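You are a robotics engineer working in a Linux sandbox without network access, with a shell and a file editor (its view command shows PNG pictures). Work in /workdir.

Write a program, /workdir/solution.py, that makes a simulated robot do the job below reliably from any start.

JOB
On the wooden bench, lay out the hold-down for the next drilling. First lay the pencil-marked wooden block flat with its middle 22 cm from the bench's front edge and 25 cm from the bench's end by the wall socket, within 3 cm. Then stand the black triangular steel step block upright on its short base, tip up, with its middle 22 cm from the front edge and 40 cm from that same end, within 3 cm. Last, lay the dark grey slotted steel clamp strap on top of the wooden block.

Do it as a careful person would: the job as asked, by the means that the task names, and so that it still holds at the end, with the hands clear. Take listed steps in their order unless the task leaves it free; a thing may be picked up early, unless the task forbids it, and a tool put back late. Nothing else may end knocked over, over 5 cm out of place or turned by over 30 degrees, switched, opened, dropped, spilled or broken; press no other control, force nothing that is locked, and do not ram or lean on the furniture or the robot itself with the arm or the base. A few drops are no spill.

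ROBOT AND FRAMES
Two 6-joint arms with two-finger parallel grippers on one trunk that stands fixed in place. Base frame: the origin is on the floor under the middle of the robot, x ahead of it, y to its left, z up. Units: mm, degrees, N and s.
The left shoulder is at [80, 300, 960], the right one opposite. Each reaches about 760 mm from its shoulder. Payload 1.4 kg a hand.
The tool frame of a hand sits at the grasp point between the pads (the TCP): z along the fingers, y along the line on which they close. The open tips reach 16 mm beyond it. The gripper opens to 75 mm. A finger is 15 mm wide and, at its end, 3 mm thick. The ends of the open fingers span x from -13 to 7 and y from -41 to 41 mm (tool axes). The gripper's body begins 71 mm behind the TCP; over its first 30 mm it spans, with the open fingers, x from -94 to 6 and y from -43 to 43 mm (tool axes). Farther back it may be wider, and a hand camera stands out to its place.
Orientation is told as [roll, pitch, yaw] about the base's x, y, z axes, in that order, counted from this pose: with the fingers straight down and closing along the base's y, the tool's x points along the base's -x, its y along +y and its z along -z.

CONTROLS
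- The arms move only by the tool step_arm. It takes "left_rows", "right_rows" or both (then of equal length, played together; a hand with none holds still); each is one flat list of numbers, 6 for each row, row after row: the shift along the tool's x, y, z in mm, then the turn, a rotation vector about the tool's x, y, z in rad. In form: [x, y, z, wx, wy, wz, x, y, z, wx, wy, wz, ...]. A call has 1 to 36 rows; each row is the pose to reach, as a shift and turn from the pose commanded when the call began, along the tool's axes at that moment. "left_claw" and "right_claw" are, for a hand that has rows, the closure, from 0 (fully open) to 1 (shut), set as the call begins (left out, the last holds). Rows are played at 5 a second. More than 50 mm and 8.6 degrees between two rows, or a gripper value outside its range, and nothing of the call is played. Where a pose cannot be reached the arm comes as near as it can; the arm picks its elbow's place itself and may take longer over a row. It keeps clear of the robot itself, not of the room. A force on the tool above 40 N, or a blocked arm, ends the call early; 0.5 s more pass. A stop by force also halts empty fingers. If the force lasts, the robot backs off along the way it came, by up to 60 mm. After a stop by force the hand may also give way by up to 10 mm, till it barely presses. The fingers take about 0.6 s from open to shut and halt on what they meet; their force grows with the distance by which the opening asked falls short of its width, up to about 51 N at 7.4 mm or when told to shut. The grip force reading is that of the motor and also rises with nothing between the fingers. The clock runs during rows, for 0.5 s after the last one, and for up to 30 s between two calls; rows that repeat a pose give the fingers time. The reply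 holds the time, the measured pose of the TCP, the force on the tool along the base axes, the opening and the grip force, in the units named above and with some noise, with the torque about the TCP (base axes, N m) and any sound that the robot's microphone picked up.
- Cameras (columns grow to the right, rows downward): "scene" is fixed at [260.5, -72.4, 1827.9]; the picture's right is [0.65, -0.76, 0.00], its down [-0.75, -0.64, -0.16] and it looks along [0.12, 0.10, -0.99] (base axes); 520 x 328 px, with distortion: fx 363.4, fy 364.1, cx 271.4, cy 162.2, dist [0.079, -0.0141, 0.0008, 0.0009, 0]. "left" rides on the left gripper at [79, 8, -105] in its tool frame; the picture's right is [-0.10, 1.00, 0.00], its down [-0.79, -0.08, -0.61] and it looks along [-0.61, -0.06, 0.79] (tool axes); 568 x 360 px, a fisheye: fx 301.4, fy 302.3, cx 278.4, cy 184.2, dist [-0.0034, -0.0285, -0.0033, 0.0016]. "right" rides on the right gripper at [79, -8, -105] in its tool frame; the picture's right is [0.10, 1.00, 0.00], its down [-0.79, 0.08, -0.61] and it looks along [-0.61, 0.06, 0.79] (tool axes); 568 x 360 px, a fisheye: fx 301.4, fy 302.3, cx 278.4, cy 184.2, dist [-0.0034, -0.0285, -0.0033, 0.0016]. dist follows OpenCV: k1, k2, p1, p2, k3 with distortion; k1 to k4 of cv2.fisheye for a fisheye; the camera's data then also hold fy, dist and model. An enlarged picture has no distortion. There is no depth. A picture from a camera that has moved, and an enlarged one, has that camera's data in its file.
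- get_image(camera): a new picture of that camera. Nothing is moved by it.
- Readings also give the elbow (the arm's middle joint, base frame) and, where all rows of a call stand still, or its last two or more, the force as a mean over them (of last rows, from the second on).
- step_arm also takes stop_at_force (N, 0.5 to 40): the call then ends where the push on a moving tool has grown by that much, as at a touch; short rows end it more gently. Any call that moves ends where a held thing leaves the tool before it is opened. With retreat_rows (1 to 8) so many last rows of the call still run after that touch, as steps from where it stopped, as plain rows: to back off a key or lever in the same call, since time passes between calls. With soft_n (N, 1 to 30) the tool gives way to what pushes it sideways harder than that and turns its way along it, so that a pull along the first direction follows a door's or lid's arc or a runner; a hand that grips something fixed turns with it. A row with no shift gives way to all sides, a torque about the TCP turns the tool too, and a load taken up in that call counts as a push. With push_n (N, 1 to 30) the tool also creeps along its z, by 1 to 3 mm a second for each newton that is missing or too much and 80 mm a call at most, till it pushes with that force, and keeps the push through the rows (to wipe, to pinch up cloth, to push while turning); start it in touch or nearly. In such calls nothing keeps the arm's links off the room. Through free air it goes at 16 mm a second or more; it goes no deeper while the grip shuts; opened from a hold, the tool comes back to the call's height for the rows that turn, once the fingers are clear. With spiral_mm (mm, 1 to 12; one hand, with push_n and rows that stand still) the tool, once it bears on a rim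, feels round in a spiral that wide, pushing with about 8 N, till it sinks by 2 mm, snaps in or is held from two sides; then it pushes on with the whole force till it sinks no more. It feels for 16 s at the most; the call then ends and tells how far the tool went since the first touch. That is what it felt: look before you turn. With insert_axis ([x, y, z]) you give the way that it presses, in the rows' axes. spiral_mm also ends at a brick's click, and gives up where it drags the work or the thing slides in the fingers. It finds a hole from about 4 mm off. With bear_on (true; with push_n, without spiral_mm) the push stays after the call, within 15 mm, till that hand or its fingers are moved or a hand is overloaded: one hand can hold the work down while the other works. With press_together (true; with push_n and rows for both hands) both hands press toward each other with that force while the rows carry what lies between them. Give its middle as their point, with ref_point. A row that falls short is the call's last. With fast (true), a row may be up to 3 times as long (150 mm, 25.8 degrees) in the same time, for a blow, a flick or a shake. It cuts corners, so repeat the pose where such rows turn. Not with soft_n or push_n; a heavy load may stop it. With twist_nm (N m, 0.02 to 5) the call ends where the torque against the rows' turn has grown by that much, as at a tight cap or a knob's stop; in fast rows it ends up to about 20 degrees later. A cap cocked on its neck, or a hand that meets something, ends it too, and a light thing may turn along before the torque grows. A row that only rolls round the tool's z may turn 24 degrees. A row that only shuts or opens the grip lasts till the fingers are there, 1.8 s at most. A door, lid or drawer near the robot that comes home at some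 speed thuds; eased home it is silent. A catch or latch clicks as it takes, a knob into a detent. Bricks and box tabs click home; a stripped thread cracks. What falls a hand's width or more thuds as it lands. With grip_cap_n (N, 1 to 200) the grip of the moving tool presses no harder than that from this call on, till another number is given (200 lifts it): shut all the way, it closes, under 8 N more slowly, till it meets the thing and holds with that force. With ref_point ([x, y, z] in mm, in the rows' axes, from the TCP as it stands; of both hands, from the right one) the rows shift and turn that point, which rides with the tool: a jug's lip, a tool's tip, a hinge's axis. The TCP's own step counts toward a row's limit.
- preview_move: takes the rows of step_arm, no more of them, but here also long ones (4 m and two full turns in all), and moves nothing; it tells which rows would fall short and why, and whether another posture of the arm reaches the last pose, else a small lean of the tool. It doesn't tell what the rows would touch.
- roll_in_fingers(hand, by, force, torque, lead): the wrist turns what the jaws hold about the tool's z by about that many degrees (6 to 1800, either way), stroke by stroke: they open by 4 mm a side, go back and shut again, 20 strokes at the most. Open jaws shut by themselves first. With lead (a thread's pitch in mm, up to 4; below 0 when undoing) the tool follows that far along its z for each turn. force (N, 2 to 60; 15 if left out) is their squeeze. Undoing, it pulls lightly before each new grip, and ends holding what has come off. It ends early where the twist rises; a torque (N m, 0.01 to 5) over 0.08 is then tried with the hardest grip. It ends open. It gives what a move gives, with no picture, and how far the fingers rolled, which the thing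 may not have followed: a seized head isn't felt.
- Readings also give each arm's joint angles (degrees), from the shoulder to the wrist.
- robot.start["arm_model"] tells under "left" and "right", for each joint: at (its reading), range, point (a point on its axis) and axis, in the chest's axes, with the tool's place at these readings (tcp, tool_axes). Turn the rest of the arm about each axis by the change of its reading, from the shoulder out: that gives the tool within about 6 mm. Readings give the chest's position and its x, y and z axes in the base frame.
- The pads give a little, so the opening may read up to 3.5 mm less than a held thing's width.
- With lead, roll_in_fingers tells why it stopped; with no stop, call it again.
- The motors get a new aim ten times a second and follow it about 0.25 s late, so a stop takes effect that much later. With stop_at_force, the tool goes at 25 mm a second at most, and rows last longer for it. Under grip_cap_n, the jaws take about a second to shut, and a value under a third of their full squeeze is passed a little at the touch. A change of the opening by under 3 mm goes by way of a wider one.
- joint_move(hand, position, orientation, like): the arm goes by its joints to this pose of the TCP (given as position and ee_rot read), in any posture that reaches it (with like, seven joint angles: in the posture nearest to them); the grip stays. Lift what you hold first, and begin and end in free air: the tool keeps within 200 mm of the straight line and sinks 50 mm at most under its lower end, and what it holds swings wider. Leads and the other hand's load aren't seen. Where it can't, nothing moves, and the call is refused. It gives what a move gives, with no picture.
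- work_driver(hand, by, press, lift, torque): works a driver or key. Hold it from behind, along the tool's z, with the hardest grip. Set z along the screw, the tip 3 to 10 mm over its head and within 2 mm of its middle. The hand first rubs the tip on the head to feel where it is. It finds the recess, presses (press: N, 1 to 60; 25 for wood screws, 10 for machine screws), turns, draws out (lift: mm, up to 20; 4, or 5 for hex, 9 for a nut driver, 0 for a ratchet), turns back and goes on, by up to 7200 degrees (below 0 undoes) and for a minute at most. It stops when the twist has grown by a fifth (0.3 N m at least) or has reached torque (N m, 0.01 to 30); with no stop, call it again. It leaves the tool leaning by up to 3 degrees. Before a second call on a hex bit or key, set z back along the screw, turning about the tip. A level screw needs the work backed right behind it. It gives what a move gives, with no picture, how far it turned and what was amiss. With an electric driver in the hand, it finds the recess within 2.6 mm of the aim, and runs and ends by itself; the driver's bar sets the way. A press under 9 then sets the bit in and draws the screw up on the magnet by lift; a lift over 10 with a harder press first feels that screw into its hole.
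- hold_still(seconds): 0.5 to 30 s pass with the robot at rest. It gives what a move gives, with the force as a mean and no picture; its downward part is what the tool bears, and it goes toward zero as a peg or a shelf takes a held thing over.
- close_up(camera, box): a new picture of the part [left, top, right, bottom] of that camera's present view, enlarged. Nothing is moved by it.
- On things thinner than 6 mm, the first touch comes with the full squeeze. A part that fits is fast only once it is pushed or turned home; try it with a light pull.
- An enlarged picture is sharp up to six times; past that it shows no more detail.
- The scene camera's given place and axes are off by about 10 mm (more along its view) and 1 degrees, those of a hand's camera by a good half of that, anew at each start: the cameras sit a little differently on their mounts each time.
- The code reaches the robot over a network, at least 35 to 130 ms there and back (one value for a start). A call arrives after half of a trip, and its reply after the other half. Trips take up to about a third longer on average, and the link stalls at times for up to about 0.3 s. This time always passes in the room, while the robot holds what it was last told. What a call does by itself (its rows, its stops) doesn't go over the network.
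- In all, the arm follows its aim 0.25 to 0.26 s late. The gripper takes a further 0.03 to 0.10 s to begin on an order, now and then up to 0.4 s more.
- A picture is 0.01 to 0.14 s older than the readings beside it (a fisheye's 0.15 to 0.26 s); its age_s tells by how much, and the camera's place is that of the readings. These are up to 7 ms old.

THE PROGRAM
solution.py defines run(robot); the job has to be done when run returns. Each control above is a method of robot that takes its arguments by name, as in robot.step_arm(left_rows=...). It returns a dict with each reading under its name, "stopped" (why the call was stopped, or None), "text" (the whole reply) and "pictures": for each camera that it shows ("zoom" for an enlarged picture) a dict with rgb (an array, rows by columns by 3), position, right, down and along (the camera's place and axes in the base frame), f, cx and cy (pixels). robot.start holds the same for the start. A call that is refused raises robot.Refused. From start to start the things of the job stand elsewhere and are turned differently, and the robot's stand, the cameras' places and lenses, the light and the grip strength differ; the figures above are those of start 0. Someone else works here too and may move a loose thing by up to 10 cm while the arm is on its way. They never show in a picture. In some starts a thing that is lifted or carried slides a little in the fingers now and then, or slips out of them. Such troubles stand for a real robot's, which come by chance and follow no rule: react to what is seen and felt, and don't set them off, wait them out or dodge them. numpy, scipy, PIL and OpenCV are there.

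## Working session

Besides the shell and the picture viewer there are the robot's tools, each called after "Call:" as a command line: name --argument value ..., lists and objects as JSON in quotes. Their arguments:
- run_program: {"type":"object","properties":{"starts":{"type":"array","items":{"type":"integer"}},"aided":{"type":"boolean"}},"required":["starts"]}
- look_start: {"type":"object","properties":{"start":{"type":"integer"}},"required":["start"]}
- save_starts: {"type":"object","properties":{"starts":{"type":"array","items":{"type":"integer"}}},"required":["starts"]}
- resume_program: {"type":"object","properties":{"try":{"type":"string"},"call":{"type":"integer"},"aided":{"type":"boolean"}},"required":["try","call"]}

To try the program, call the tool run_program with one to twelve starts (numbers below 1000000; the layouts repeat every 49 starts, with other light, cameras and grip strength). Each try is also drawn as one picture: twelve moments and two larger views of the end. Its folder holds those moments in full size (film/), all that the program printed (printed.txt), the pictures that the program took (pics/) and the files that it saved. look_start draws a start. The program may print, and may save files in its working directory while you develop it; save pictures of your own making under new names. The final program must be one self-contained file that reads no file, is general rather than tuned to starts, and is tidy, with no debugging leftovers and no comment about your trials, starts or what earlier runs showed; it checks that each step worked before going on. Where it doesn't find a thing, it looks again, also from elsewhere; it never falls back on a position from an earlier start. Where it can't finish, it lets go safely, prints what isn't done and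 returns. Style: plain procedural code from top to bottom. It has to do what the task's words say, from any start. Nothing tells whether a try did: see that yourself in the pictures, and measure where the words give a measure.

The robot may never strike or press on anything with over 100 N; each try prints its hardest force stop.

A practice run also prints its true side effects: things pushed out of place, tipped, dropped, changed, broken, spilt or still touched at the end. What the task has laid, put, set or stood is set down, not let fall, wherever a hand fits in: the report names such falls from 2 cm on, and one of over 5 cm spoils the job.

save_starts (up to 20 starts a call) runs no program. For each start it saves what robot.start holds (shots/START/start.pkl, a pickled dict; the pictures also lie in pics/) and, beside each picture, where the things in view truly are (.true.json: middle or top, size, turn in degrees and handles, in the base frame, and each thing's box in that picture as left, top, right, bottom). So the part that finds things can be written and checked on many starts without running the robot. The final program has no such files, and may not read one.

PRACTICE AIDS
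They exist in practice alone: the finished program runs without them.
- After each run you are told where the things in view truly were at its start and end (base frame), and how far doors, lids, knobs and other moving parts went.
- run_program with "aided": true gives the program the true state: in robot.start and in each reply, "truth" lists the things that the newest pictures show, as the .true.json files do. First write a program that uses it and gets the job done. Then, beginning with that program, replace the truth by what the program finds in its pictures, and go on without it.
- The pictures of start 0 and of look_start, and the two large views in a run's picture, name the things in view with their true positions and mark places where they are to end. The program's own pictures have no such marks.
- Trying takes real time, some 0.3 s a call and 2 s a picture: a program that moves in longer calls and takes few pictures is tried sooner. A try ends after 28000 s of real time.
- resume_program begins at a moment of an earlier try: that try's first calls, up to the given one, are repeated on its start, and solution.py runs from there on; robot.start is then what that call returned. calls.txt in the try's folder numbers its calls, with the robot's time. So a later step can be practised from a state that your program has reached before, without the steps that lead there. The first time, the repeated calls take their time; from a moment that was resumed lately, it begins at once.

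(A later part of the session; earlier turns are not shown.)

View /tmp/a.png

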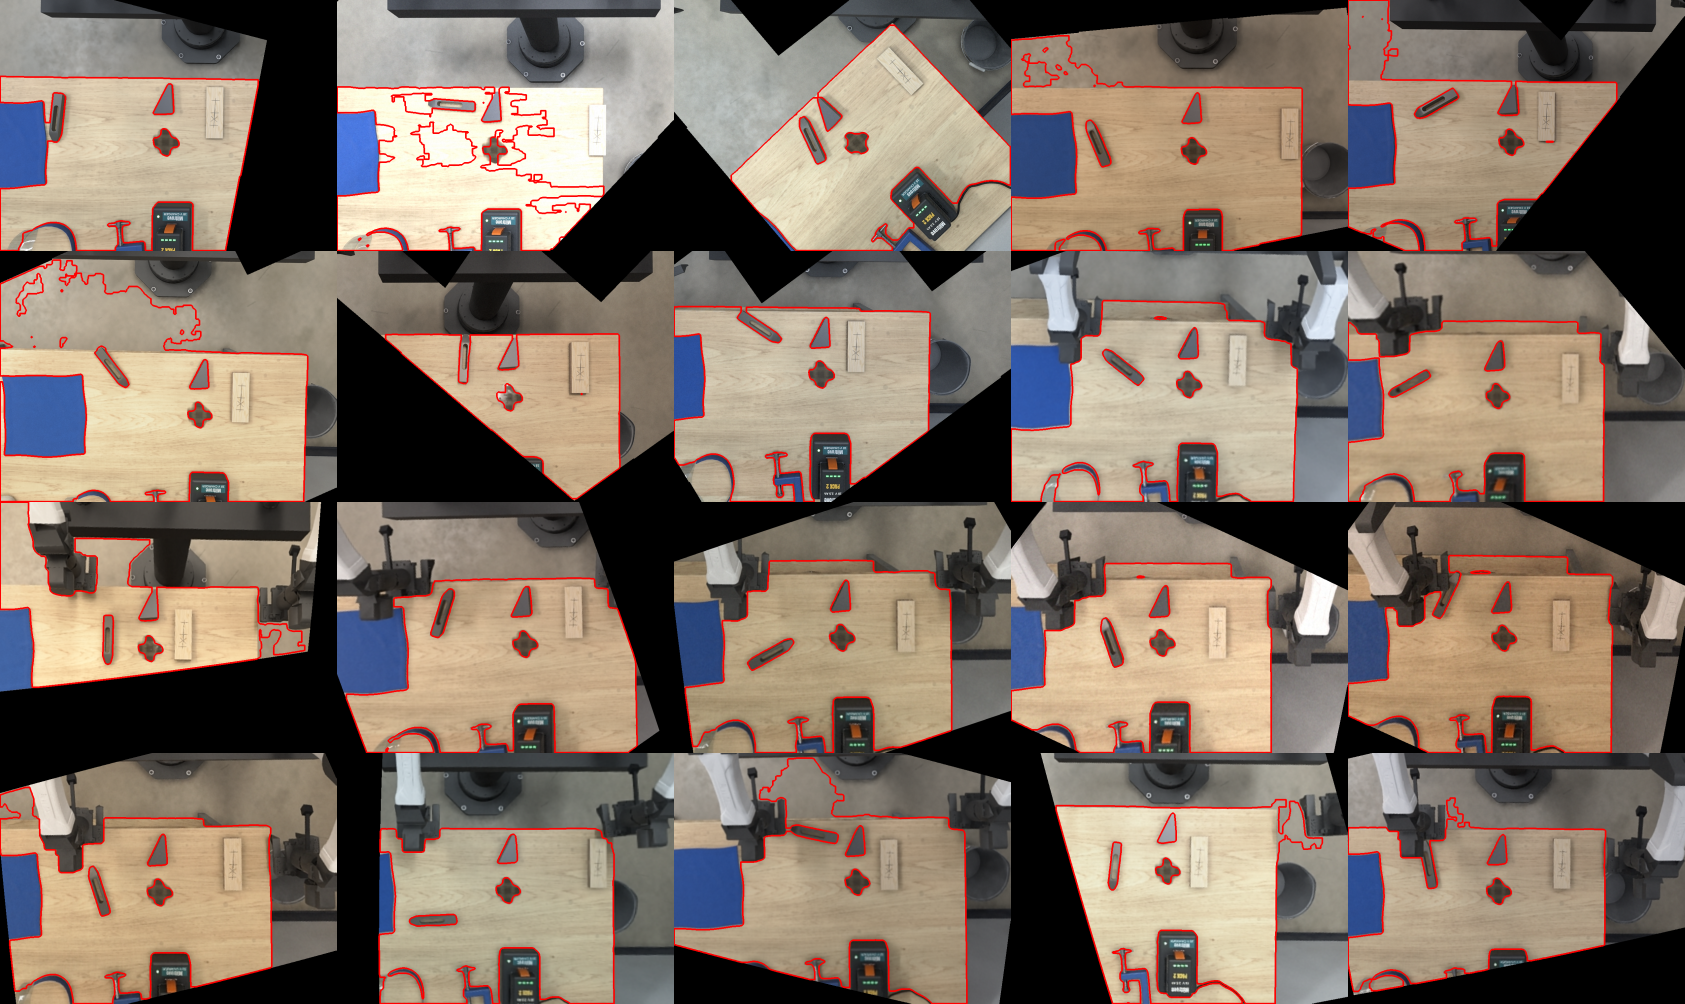

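```bash
cd /workdir/dev; ls -la . parts; cat parts/10_base.py parts/20_cam.py parts/25_bench.py
```

```text
.:
total 112
drwxr-xr-x 4 agent agent  4096 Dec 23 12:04 .
drwxr-xr-x 7 agent agent  4096 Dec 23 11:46 ..
drwxr-xr-x 2 agent agent  4096 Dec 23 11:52 __pycache__
-rw-r--r-- 1 agent agent   155 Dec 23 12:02 build.py
-rw-r--r-- 1 agent agent   891 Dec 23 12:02 dv.py
-rw-r--r-- 1 agent agent  2611 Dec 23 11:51 kin.py
-rw-r--r-- 1 agent agent   616 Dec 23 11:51 mock0.py
-rw-r--r-- 1 agent agent  1956 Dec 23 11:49 mv.py
drwxr-xr-x 2 agent agent  4096 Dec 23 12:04 parts
-rw-r--r-- 1 agent agent 16513 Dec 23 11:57 reg.pkl
-rw-r--r-- 1 agent agent  1429 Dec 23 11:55 reg.py
-rw-r--r-- 1 agent agent  4313 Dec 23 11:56 reg2.py
-rw-r--r-- 1 agent agent  1263 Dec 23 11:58 shape.py
-rw-r--r-- 1 agent agent 18340 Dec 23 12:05 sol.py
-rw-r--r-- 1 agent agent  1712 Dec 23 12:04 t_bench.py
-rw-r--r-- 1 agent agent   670 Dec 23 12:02 t_find.py
-rw-r--r-- 1 agent agent  1498 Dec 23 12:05 t_v.py
-rw-r--r-- 1 agent agent   671 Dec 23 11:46 tools_show.py
-rw-r--r-- 1 agent agent  1159 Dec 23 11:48 vis.py

parts:
total 32
drwxr-xr-x 2 agent agent 4096 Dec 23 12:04 .
drwxr-xr-x 4 agent agent 4096 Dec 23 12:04 ..
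-rw-r--r-- 1 agent agent 2539 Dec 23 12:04 10_base.py
-rw-r--r-- 1 agent agent 3469 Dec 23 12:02 20_cam.py
-rw-r--r-- 1 agent agent 3886 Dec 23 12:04 25_bench.py
-rw-r--r-- 1 agent agent 8448 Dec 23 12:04 30_things.py
"""Lay out the hold-down on the bench: wooden block, step block, clamp strap.

All places are kept in the frame of a top view of the bench that is made with the scene
camera. Things are found by fitting their edges to pictures. A hand's true pose is found by
matching the wood grain in its camera's picture to the top view. Units: mm, degrees, N.
Poses are 4 x 4 matrices.
"""
from types import SimpleNamespace

import cv2
import numpy as np
from scipy.ndimage import map_coordinates
from scipy.optimize import least_squares, minimize
from scipy.spatial import ConvexHull
from scipy.spatial.transform import Rotation

TOP = 900.0                                      # height of the bench top
WOOD, STEP, STRAP = "wooden block", "step block", "clamp strap"
GOALS = {WOOD: (220, 250), STEP: (220, 400)}     # from the front edge, from the socket's end
SIDE = {"left": 1.0, "right": -1.0}


class Trouble(Exception):
    """A step did not work and has to be tried again."""


# ---------------------------------------------------------------- poses

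def turn(axis, degrees):
    """The turn about axis 'x', 'y' or 'z'; a stack of them for an array of angles."""
    angle = np.radians(degrees)
    i, j = {"x": (1, 2), "y": (2, 0), "z": (0, 1)}[axis]
    pose = np.zeros(np.shape(angle) + (4, 4)) + np.eye(4)
    pose[..., i, i] = pose[..., j, j] = np.cos(angle)
    pose[..., j, i], pose[..., i, j] = np.sin(angle), -np.sin(angle)
    return pose


def shift(x, y, z):
    xyz = np.stack(np.broadcast_arrays(x, y, z), -1)
    pose = np.zeros(xyz.shape[:-1] + (4, 4)) + np.eye(4)
    pose[..., :3, 3] = xyz
    return pose


def apply(pose, points):
    return points @ np.swapaxes(pose[..., :3, :3], -1, -2) + pose[..., None, :3, 3]


def nudged(pose, change):
    """The pose shifted by change[:3] and turned on the spot by change[3:], in fixed axes."""
    new = pose.copy()
    new[:3, 3] += change[:3]
    new[:3, :3] = Rotation.from_rotvec(change[3:], degrees=True).as_matrix() @ pose[:3, :3]
    return new


def difference(pose, origin):
    """The change that nudges origin into pose."""
    spin = Rotation.from_matrix(pose[:3, :3] @ origin[:3, :3].T).as_rotvec(degrees=True)
    return np.r_[pose[:3, 3] - origin[:3, 3], spin]


def unit(vectors):
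    return vectors / (np.linalg.norm(vectors, axis=-1, keepdims=True) + 1e-9)


def heading(vector):
    return np.degrees(np.arctan2(vector[..., 1], vector[..., 0]))


def wrapped(degrees):
    return (degrees + 180) % 360 - 180


inverse = np.linalg.inv
length = np.linalg.norm


# ---------------------------------------------------------------- cameras

MAP_CORNER, MAP_SHAPE = np.array([140.0, -540.0]), (760, 1020)      # the top view, 1 mm a pixel


def as_view(picture):
    """A picture of the robot, with its camera's place and axes as a pose."""
    u, _, v = np.linalg.svd(np.stack([picture[k] for k in ("right", "down", "along")], 1))
    pose = shift(*picture["position"])
    pose[:3, :3] = u @ v
    return dict(picture, pose=pose, rgb=np.asarray(picture["rgb"], np.float32))


def project(view, points):
    """Pixels (column, row) of points."""
    x, y, z = np.moveaxis((points - view["pose"][:3, 3]) @ view["pose"][:3, :3], -1, 0)
    k = view.get("dist")
    if view.get("model") == "fisheye":
        radius = np.hypot(x, y) + 1e-9
        angle = np.minimum(np.arctan2(radius, z), 1.35)
        scale = angle * np.polyval([k[3], k[2], k[1], k[0], 1], angle ** 2) / radius
        x, y = x * scale, y * scale
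    else:
        x, y = x / np.maximum(z, 1), y / np.maximum(z, 1)
        if k is not None:
            r2 = np.minimum(x * x + y * y, 3)
            scale = np.polyval([k[4], k[1], k[0], 1], r2)
            x, y = (x * scale + 2 * k[2] * x * y + k[3] * (r2 + 2 * x * x),
                    y * scale + 2 * k[3] * x * y + k[2] * (r2 + 2 * y * y))
    return np.stack([view["f"] * x + view["cx"], view.get("fy", view["f"]) * y + view["cy"]], -1)


def border_distance(view, pixels):
    """How far pixels lie inside the picture (below 0: outside)."""
    size = np.array(view["rgb"].shape[1::-1]) - 1
    return np.minimum(pixels, size - pixels).min(-1)


def plane_grid(corner, shape, spacing=1.0, height=TOP):
    x, y = np.meshgrid(*(corner[i] + spacing * np.arange(shape[i]) for i in (0, 1)), indexing="ij")
    return np.stack([x, y, np.full_like(x, height)], -1)


def onto_plane(eye, points, height=TOP):
    """Where the lines from the eye through the points meet a level plane (x, y)."""
    rays = points - eye
    return eye[:2] + rays[..., :2] * (height - eye[2]) / np.minimum(rays[..., 2:], -1e-3)


def resample(image, pixels):
    pixels = pixels.astype(np.float32)
    return cv2.remap(image, pixels[..., 0], pixels[..., 1], cv2.INTER_LINEAR,
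                     borderMode=cv2.BORDER_REPLICATE)


def blur(image, sigma):
    return cv2.GaussianBlur(np.asarray(image, np.float32), (0, 0), sigma)


def top_view(views):
    """Pictures from one place, joined into one that looks straight down from there."""
    grid = plane_grid(MAP_CORNER, MAP_SHAPE)
    total, weights = np.zeros(MAP_SHAPE + (3,), np.float32), np.zeros(MAP_SHAPE, np.float32)
    for view in views:
        pixels = project(view, grid)
        weight = np.clip(border_distance(view, pixels) - 2, 0, 30).astype(np.float32)
        total += resample(view["rgb"], pixels) * weight[..., None]
        weights += weight
    eye = views[0]["pose"][:3, 3]
    return {"rgb": total / np.maximum(weights, 1e-6)[..., None], "seen": weights > 0,
            "pose": shift(*eye) @ turn("z", 90) @ turn("x", 180), "f": eye[2] - TOP,
            "cx": eye[1] - MAP_CORNER[1], "cy": eye[0] - MAP_CORNER[0]}


def brightness(rgb):
    return np.log(rgb @ np.float32([0.5, 0.3, 0.2]) + 10)


def warmth(rgb):
    return np.log((rgb[..., 0] + 4) / (rgb[..., 2] + 4))


def looks_wooden(rgb, seen):
    smooth = blur(rgb, 1.5)
    light = brightness(smooth)
    return seen & (warmth(smooth) > 0.05) & (light > np.percentile(light[seen], 80) - 1.1)


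# ---------------------------------------------------------------- the bench

# The bench is a pose whose origin is its front corner by the wall socket, the left one as seen
# from the front; x runs into the bench, and y along the front edge, away from the bench.
WORK_DEPTH, WORK_LENGTH = 360, 740               # the part of the bench that the arms work on


def on_bench(bench, points):
    """The distances of points from the front edge and from the socket's end."""
    offset = np.asarray(points)[..., :2] - bench[:2, 3]
    return offset @ bench[:2, 0], -offset @ bench[:2, 1]


def bench_point(bench, depth, along):
    return (bench @ (depth, -along, 0, 1))[:2]


def in_work_area(bench, points):
    depth, along = on_bench(bench, points)
    return (depth > -10) & (depth < WORK_DEPTH) & (along > -10) & (along < WORK_LENGTH)


def bare_wood(top):
    """The largest stretch of the top view that has the bench's colour."""
    smooth = blur(top["rgb"], 2)
    warm, light = warmth(smooth), brightness(smooth)
    score = light + 2 * warm
    clear = top["seen"] & (score > np.percentile(score[top["seen"]], 75))
    mask = (top["seen"] & (warm > 0.4 * np.median(warm[clear]))
            & (score > np.median(score[clear]) - 0.55))
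    mask = cv2.morphologyEx(mask.astype(np.uint8), cv2.MORPH_OPEN, np.ones((15, 15)))
    _, labels, stats, _ = cv2.connectedComponentsWithStats(mask)
    if len(stats) < 2:
        raise Trouble("the bench is not in the picture")
    return labels == 1 + stats[1:, cv2.CC_STAT_AREA].argmax()


def grain_heading(top, wood):
    """The heading across the grain, which runs along the bench."""
    light = blur(np.log(top["rgb"][..., 2] + 10), 1.5)
    inner = cv2.erode(wood.astype(np.uint8), np.ones((25, 25))) > 0
    slope = (np.gradient(light, axis=0) + 1j * np.gradient(light, axis=1))[inner]
    capped = slope / np.maximum(abs(slope), np.percentile(abs(slope), 90))
    return np.degrees(np.angle((capped ** 2).sum())) / 2


def find_rim(view, inside, outward, reach, sideways):
    """The rim of the bench top that is met on going from a point inside toward the heading
    outward. Gives a point on the rim and the heading across it, or None."""
    light = brightness(blur(view["rgb"], 1))
    warm = warmth(blur(view["rgb"], 1))
    out, side = np.meshgrid(np.arange(float(reach)), np.arange(*sideways, 3.0), indexing="ij")
    best = None
    for angle in outward + np.arange(-4, 4.1, 0.25):
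        frame = shift(*inside, TOP) @ turn("z", angle)
        pixels = project(view, apply(frame, np.stack([out, side, 0 * out], -1)))
        seen = border_distance(view, pixels) > 3
        if "seen" in view:
            seen &= resample(view["seen"].astype(np.float32), pixels) > 0.99
        strips = [resample(image, pixels) for image in (light, warm)]
        dimmer, cooler = (strip[:-4] - strip[4:] for strip in strips)
        seen = seen[:-4] & seen[4:]
        drop = np.clip(np.maximum(dimmer, 2 * cooler), -0.3, 0.3) * seen
        profile = drop.sum(1) / np.maximum(seen.sum(1), 30)
        share = ((drop > 0.08).sum(1)) / np.maximum(seen.sum(1), 30)
        found = np.flatnonzero((share > 0.7) & (profile > 0.12))
        if len(found):
            near = slice(found[0], found[0] + 5)
            sharp = np.maximum(dimmer, 2 * cooler)[near] * seen[near]
            row = found[0] + sharp.sum(1).argmax()
            if best is None or sharp.sum(1).max() > best[0]:
                middle = side[row][seen[row]].mean()
                best = sharp.sum(1).max(), (frame @ (row + 2, middle, 0, 1))[:2], angle
    return best and best[1:]


def bench_pose(front, end):
    """The bench from its two rims."""
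    normals = [turn("z", angle)[:2, 0] for _, angle in (front, end)]
    corner = np.linalg.solve(normals, [normals[0] @ front[0], normals[1] @ end[0]])
    return shift(*corner, TOP) @ turn("z", front[1] + 180)
```

```bash
cd /workdir/dev; cat parts/30_things.py; cat dv.py build.py t_bench.py t_v.py
```

```text
# ---------------------------------------------------------------- finding the things

def solid(points, mass, rests, pencil=(), slot=()):
    """A convex thing: corners about its middle, centre of mass, the ways in which it can rest
    (the usual one first), and the lines on its face."""
    hull = ConvexHull(np.array(points, float))
    edges = [(hull.points[np.intersect1d(hull.simplices[i], hull.simplices[j])],
              hull.equations[[i, j], :3])
             for i, beside in enumerate(hull.neighbors) for j in beside
             if i < j and hull.equations[i, :3] @ hull.equations[j, :3] < 0.9999]
    return SimpleNamespace(corners=hull.points, faces=hull.equations, edges=edges, rests=rests,
                           mass=np.array(mass, float), pencil=pencil, slot=slot)


FLAT, FLIPPED, ON_EDGE, ON_OTHER_EDGE = (turn("x", angle) for angle in (0, 180, 90, -90))
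UPRIGHT, ON_SLOPE = turn("y", -90), turn("x", -90) @ turn("z", 30)
SHAPES = {
    WOOD: solid([(x, y, z) for x in (-75, 75) for y in (-25, 25) for z in (-9, 9)],
                (0, 0, 0), [FLAT, FLIPPED, ON_EDGE, ON_OTHER_EDGE],
                pencil=[(-42, 2.4, 44, -1.6), (-36, -11, -36, 13), (0, -12, 0, 12),
                        (36, -13, 36, 11), (10, 8.5, 25, -11), (9.5, -10.5, 27, 7.5)]),
    STEP: solid([(x, y, z) for x, y in ((-42, -28), (42, -28), (42, -19.5), (-42, 29))
                 for z in (-12.5, 12.5)],
                (-10, -8.5, 0), [FLAT, FLIPPED, UPRIGHT, ON_EDGE, ON_SLOPE]),
    STRAP: solid([(x, side * y, z) for side in (-1, 1) for x, y, z in (
                     (-72, 13.5, 10), (-72, 13.5, 5), (-60, 13.5, -10), (52, 13.5, -10),
                     (72, 6, -10), (72, 6, 0), (52, 13.5, 8), (46, 13.5, 10))],
                 (-5, 0, 0), [FLAT, FLIPPED, ON_EDGE, ON_OTHER_EDGE],
                 slot=[(-35, 3), (-29, 7), (36, 7), (42, 3), (42, -3), (36, -7), (-29, -7),
                       (-35, -3)]),
}


def resting(name, rest, x, y, yaw, floor=TOP):
    """The pose of a thing that rests in the given way with its middle over x, y."""
    height = floor - apply(rest, SHAPES[name].corners)[:, 2].min()
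    return shift(x, y, height) @ turn("z", yaw) @ rest


def visible_edges(name, pose, eye):
    """The edges that show from the eye, in the thing's own frame.

    Each is (start, end, a direction to its darker side or None for a dark line, weight).
    """
    shape, eye = SHAPES[name], apply(inverse(pose), eye[None])[0]
    edges = []
    for (start, end), normals in shape.edges:
        shows = normals @ (eye - start) > 0
        if name == WOOD:
            if (shows & (normals @ pose[2, :3] > 0.7)).any():
                edges.append((start, end, normals[np.argmin(normals @ pose[2, :3])], 1.0))
        elif shows[0] != shows[1]:
            edges.append((start, end, shape.mass - start, 1.0))
    z = shape.corners[:, 2].max() * np.sign(eye[2])
    if abs(eye[1]) < 0.55 * abs(eye[2]) and abs(eye[0]) < 2 * abs(eye[2]):
        for a, b in zip(shape.slot, shape.slot[1:] + shape.slot[:1]):
            start, end = np.r_[a, z], np.r_[b, z]
            into_metal = np.cross((0, 0, 1), end - start)
            if into_metal @ (eye - start) > 0:
                edges.append((start, end, into_metal, 0.7))
    if eye[2] > z > 0:
        edges += [(np.r_[x0, y0, z], np.r_[x1, y1, z], None, 0.7) for x0, y0, x1, y1 in shape.pencil]
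    return edges


def probes(name, pose, eye, reach, spacing):
    """Pairs of points astride the thing's edges, a dark and a bright one, in its own frame."""
    own_eye = apply(inverse(pose), eye[None])[0]
    dark, bright, weights = [], [], []
    for start, end, darker, weight in visible_edges(name, pose, eye):
        ray = unit(start - own_eye)
        span = length(np.cross(end - start, ray))
        count = int(span / spacing) + 1
        points = start + (end - start) * ((np.arange(count) + 0.5) / count)[:, None]
        across = unit(np.cross(end - start, ray)) * reach
        if darker is None:
            pairs = [(points, points + 1.5 * across), (points, points - 1.5 * across)]
        else:
            across *= np.sign(across @ darker)
            pairs = [(points + across, points - across)]
        for darker_points, brighter_points in pairs:
            dark.append(darker_points)
            bright.append(brighter_points)
            weights.append(np.full(count, weight * span / count))
    return np.vstack(dark), np.vstack(bright), np.concatenate(weights)


def contrast_image(view, name, sigma):
    """The picture in grey, scaled so that a clear edge of the thing is a step of 1.

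    Steel is darker and less warm than the bench; the block's top is brighter than its rim.
    """
    rgb = blur(view["rgb"], max(sigma, 0.6))
    return brightness(rgb) / 0.1 if name == WOOD else (brightness(rgb) + 2 * warmth(rgb)) / 0.5


def edge_match(view, light, pose, pairs):
    """How well the picture shows the thing's edges at the pose (up to 1), and what share of
    them lies in the picture."""
    dark, bright, weights = pairs
    pixels = project(view, apply(pose, np.vstack([dark, bright])))
    values = map_coordinates(light, pixels.T[::-1], order=1, mode="nearest").reshape(2, -1)
    usable = border_distance(view, pixels) > 0
    if "seen" in view:
        usable &= map_coordinates(view["seen"], pixels.T[::-1], order=0)
    usable = weights * usable.reshape(2, -1).all(0)
    contrast = np.tanh(values[1] - values[0])
    return usable @ contrast / max(usable.sum(), 0.5 * weights.sum()), usable.sum() / weights.sum()


def fit_pose(view, name, pose_of, start, steps):
    """Fit the numbers that pose_of turns into a pose; gives the match and that pose."""
    eye, values = view["pose"][:3, 3], np.array(start, float)
    pixel = length(pose_of(values)[:3, 3] - eye) / view["f"]
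    for reach in (3.0, 1.3):
        reach = max(reach, 1.2 * pixel)
        light = contrast_image(view, name, 0.4 * reach / pixel)
        pairs = probes(name, pose_of(values), eye, reach, 3)
        simplex = values + np.vstack([np.zeros(len(steps)), np.diag(steps)]) * reach / 3
        best = minimize(lambda v: -edge_match(view, light, pose_of(v), pairs)[0], values,
                        method="Nelder-Mead",
                        options={"initial_simplex": simplex, "xatol": 0.05, "fatol": 1e-3})
        values = best.x
    return -best.fun, pose_of(values)


def fit_resting(view, name, pose):
    """Fit place and turn of a thing that rests at about the pose."""
    return fit_pose(view, name, lambda v: nudged(pose, np.r_[v[:2], 0, 0, 0, v[2]]),
                    np.zeros(3), (3, 3, 3))


def scan(view, bench, name, rest, middle, half, floor, spacing):
    """Match the thing at every turn and place within half (x, y) of the middle.

    Gives the best poses, each at a place of its own.
    """
    eye, level = view["pose"][:3, 3], resting(name, rest, 0, 0, 0, floor)[2, 3]
    inner, margin = (np.asarray(half) / spacing).astype(int), int(130 / spacing)
    grid = plane_grid(middle - (inner + margin) * spacing, 2 * (inner + margin) + 1, spacing, level)
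    pixel = length(np.r_[middle, level] - eye) / view["f"]
    light = resample(contrast_image(view, name, 0.5 * spacing / pixel), project(view, grid))
    rows, columns = 2 * inner + 1
    best, best_yaw = np.full((rows, columns), -1.0), np.zeros((rows, columns))
    for yaw in range(0, 360, 4):
        pose = resting(name, rest, *middle, yaw, floor)
        dark, bright, weights = probes(name, pose, eye, 1.4 * spacing, 10)
        cells = [np.clip(np.rint((onto_plane(eye, apply(pose, points), level) - middle) / spacing)
                         + margin, 0, 2 * margin).astype(int) for points in (dark, bright)]
        total = np.zeros((rows, columns), np.float32)
        for (i, j), (k, m), weight in zip(*cells, np.float32(weights / weights.sum())):
            total += weight * np.clip(light[k:k + rows, m:m + columns]
                                      - light[i:i + rows, j:j + columns], -1, 1)
        best_yaw[total > best] = yaw
        best = np.maximum(best, total)
    peaks = np.argwhere((best == cv2.dilate(best, np.ones((int(30 / spacing),) * 2)))
                        & in_work_area(bench, grid[margin:-margin, margin:-margin]))
    peaks = sorted(peaks, key=lambda peak: -best[tuple(peak)])[:5]
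    return [resting(name, rest, *(middle + (peak - inner) * spacing), best_yaw[tuple(peak)], floor)
            for peak in peaks]


import pickle,glob,time,json,os
exec(open('/workdir/dev/build.py').read())
from sol import *
np.set_printoptions(suppress=True,linewidth=200,precision=2)
def load(run): return dict(pickle.load(open(f'/workdir/runs/{run}/log.pkl','rb')))
RUNS=['007_start%d'%i for i in (5,8,11,12,23,25,35,45)]
TN={WOOD:'wooden block',STEP:'steel step block',STRAP:'steel clamp strap'}
def tiles(L): return [as_view(x['pictures']['zoom']) for k,x in L.items() if k.startswith('tile')]
def draw(view,things,s=1):
    im=cv2.resize(np.clip(view['rgb'],0,255).astype(np.uint8)[...,::-1].copy(),None,fx=s,fy=s,interpolation=cv2.INTER_CUBIC)
    for name,pose in things:
        for a,b,_,_ in visible_edges(name,pose,view['pose'][:3,3]):
            uv=project(view,apply(pose,np.linspace(a,b,8)))
            cv2.polylines(im,[((uv*s+(s-1)/2)*16).astype(np.int32)],False,(0,0,255),1,cv2.LINE_AA,4)
    return im
import glob,sys
src=''.join(open(f).read() for f in sorted(glob.glob('/workdir/dev/parts/*.py')))
open('/workdir/dev/sol.py','w').write(src.rstrip()+'\n')
from dv import *
def test(tag,tv,T,objs=True):
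    t=time.time()
    wood=bare_wood(tv);yaw=grain_heading(tv,wood)
    cells=np.argwhere(wood)+MAP_CORNER
    F=turn('z',yaw)[:2,:2];loc=cells@F
    d0=np.percentile(loc[:,0],1)
    near=loc[loc[:,0]<d0+350];e1=np.percentile(near[:,1],99.5)
    front=find_rim(tv,F@(d0+130,e1-20),yaw+180,200,(0,600))
    if front is None: print(tag,'no front');return
    F=turn('z',front[1]+180)[:2,:2];d0=front[0]@F[:,0];e1=np.percentile((cells@F)[(cells@F)[:,0]<d0+350,1],99.5)
    end=find_rim(tv,F@(d0,e1-150),front[1]-90,200,(-400,-10))
    top=T['side bench top'];B=shift(*top['top'])@turn('z',top['yaw']+90)@shift(-323,750,0)
    if end is None: print(tag,'no end',round(yaw,1));b=B.copy();b[:2,3]+=20*B[:2,1]-20*B[:2,0]
    else: b=bench_pose(front,end)
    s=f'{tag} grain {yaw:.1f} front {front[1]-180:.1f} end {(end[1]-90 if end else 0):.1f} '
    out=[]
    for name in SHAPES:
        c=scan(tv,b,name,FLAT,np.array([520.,-20]),(260,440),TOP,2.5)
        f=sorted([fit_resting(tv,name,p) for p in c],key=lambda x:-x[0])
        s+=f"| {np.array([x[0] for x in f[:2]])} {(np.array(on_bench(b,f[0][1][:3,3]))-on_bench(B,T[TN[name]]['centre'])).round(1)} {wrapped(heading(f[0][1][:3,0])-T[TN[name]]['yaw']):.0f}"
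        out.append((name,f[0][1]))
    print(s)
    im=draw(tv,out)
    cv2.polylines(im,[project(tv,apply(b,np.array([[400,0,0],[0,0,0],[0,-800,0.]]))).astype(np.int32)],False,(0,255,0),1)
    return im[130:600,100:960]
if __name__=='__main__':
  ims=[]
  for run in RUNS:
    L=load(run);ims.append(test(run[9:],top_view(tiles(L)),{t['name']:t for t in L['start']['truth']}))
  cv2.imwrite('/tmp/a.png',np.vstack([np.hstack(ims[i:i+2]) for i in (4,6)]))
from dv import *
ims=[]
def show(tv):
    w=bare_wood(tv);im=np.clip(tv['rgb'],0,255).astype(np.uint8)[...,::-1].copy()
    cv2.drawContours(im,cv2.findContours(w.astype(np.uint8),cv2.RETR_LIST,cv2.CHAIN_APPROX_NONE)[0],-1,(0,0,255),3)
    s=blur(tv['rgb'],2);
    return cv2.resize(im,None,fx=.33,fy=.33,interpolation=cv2.INTER_AREA)
for run in RUNS: ims.append(show(top_view(tiles(load(run)))))
for i in (6,7,9,10,15,17,24,26,27,29,33,34):
    s=pickle.load(open(f'../shots/{i}/start.pkl','rb'));ims.append(show(top_view([as_view(s['pictures']['scene'])])))
cv2.imwrite('/tmp/a.png',np.vstack([np.hstack(ims[i:i+5]) for i in range(0,20,5)]))
for i in list(range(51))+[60,74]:
    s=pickle.load(open(f'../shots/{i}/start.pkl','rb'));v=as_view(s['pictures']['scene'])
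    top={t['name']:t for t in json.load(open(f'../shots/{i}/pics/000_scene.true.json'))['things']}['side bench top']
    B=shift(*top['top'])@turn('z',top['yaw']+90)@shift(-323,750,0)
    def col(pts):
        uv=project(v,apply(B,np.array(pts,float)));ok=border_distance(v,uv)>0
        c=resample(v['rgb'],uv[None])[0][ok]
        return np.median(c,0) if len(c) else np.ones(3)
    w=col([(x,y,0) for x in range(100,300,10) for y in range(-500,-100,10)]);f=col([(x,y,0) for x in range(-130,-70,10) for y in range(-500,0,10)])
    e=border_distance(v,project(v,apply(B,np.array([(x,35,0) for x in range(0,400,10)],float))))>0
    print(i,'%.2f %.2f/%.2f e%d'%(brightness(w)-brightness(f),warmth(w),warmth(f),e.sum()),end=' | ')
```

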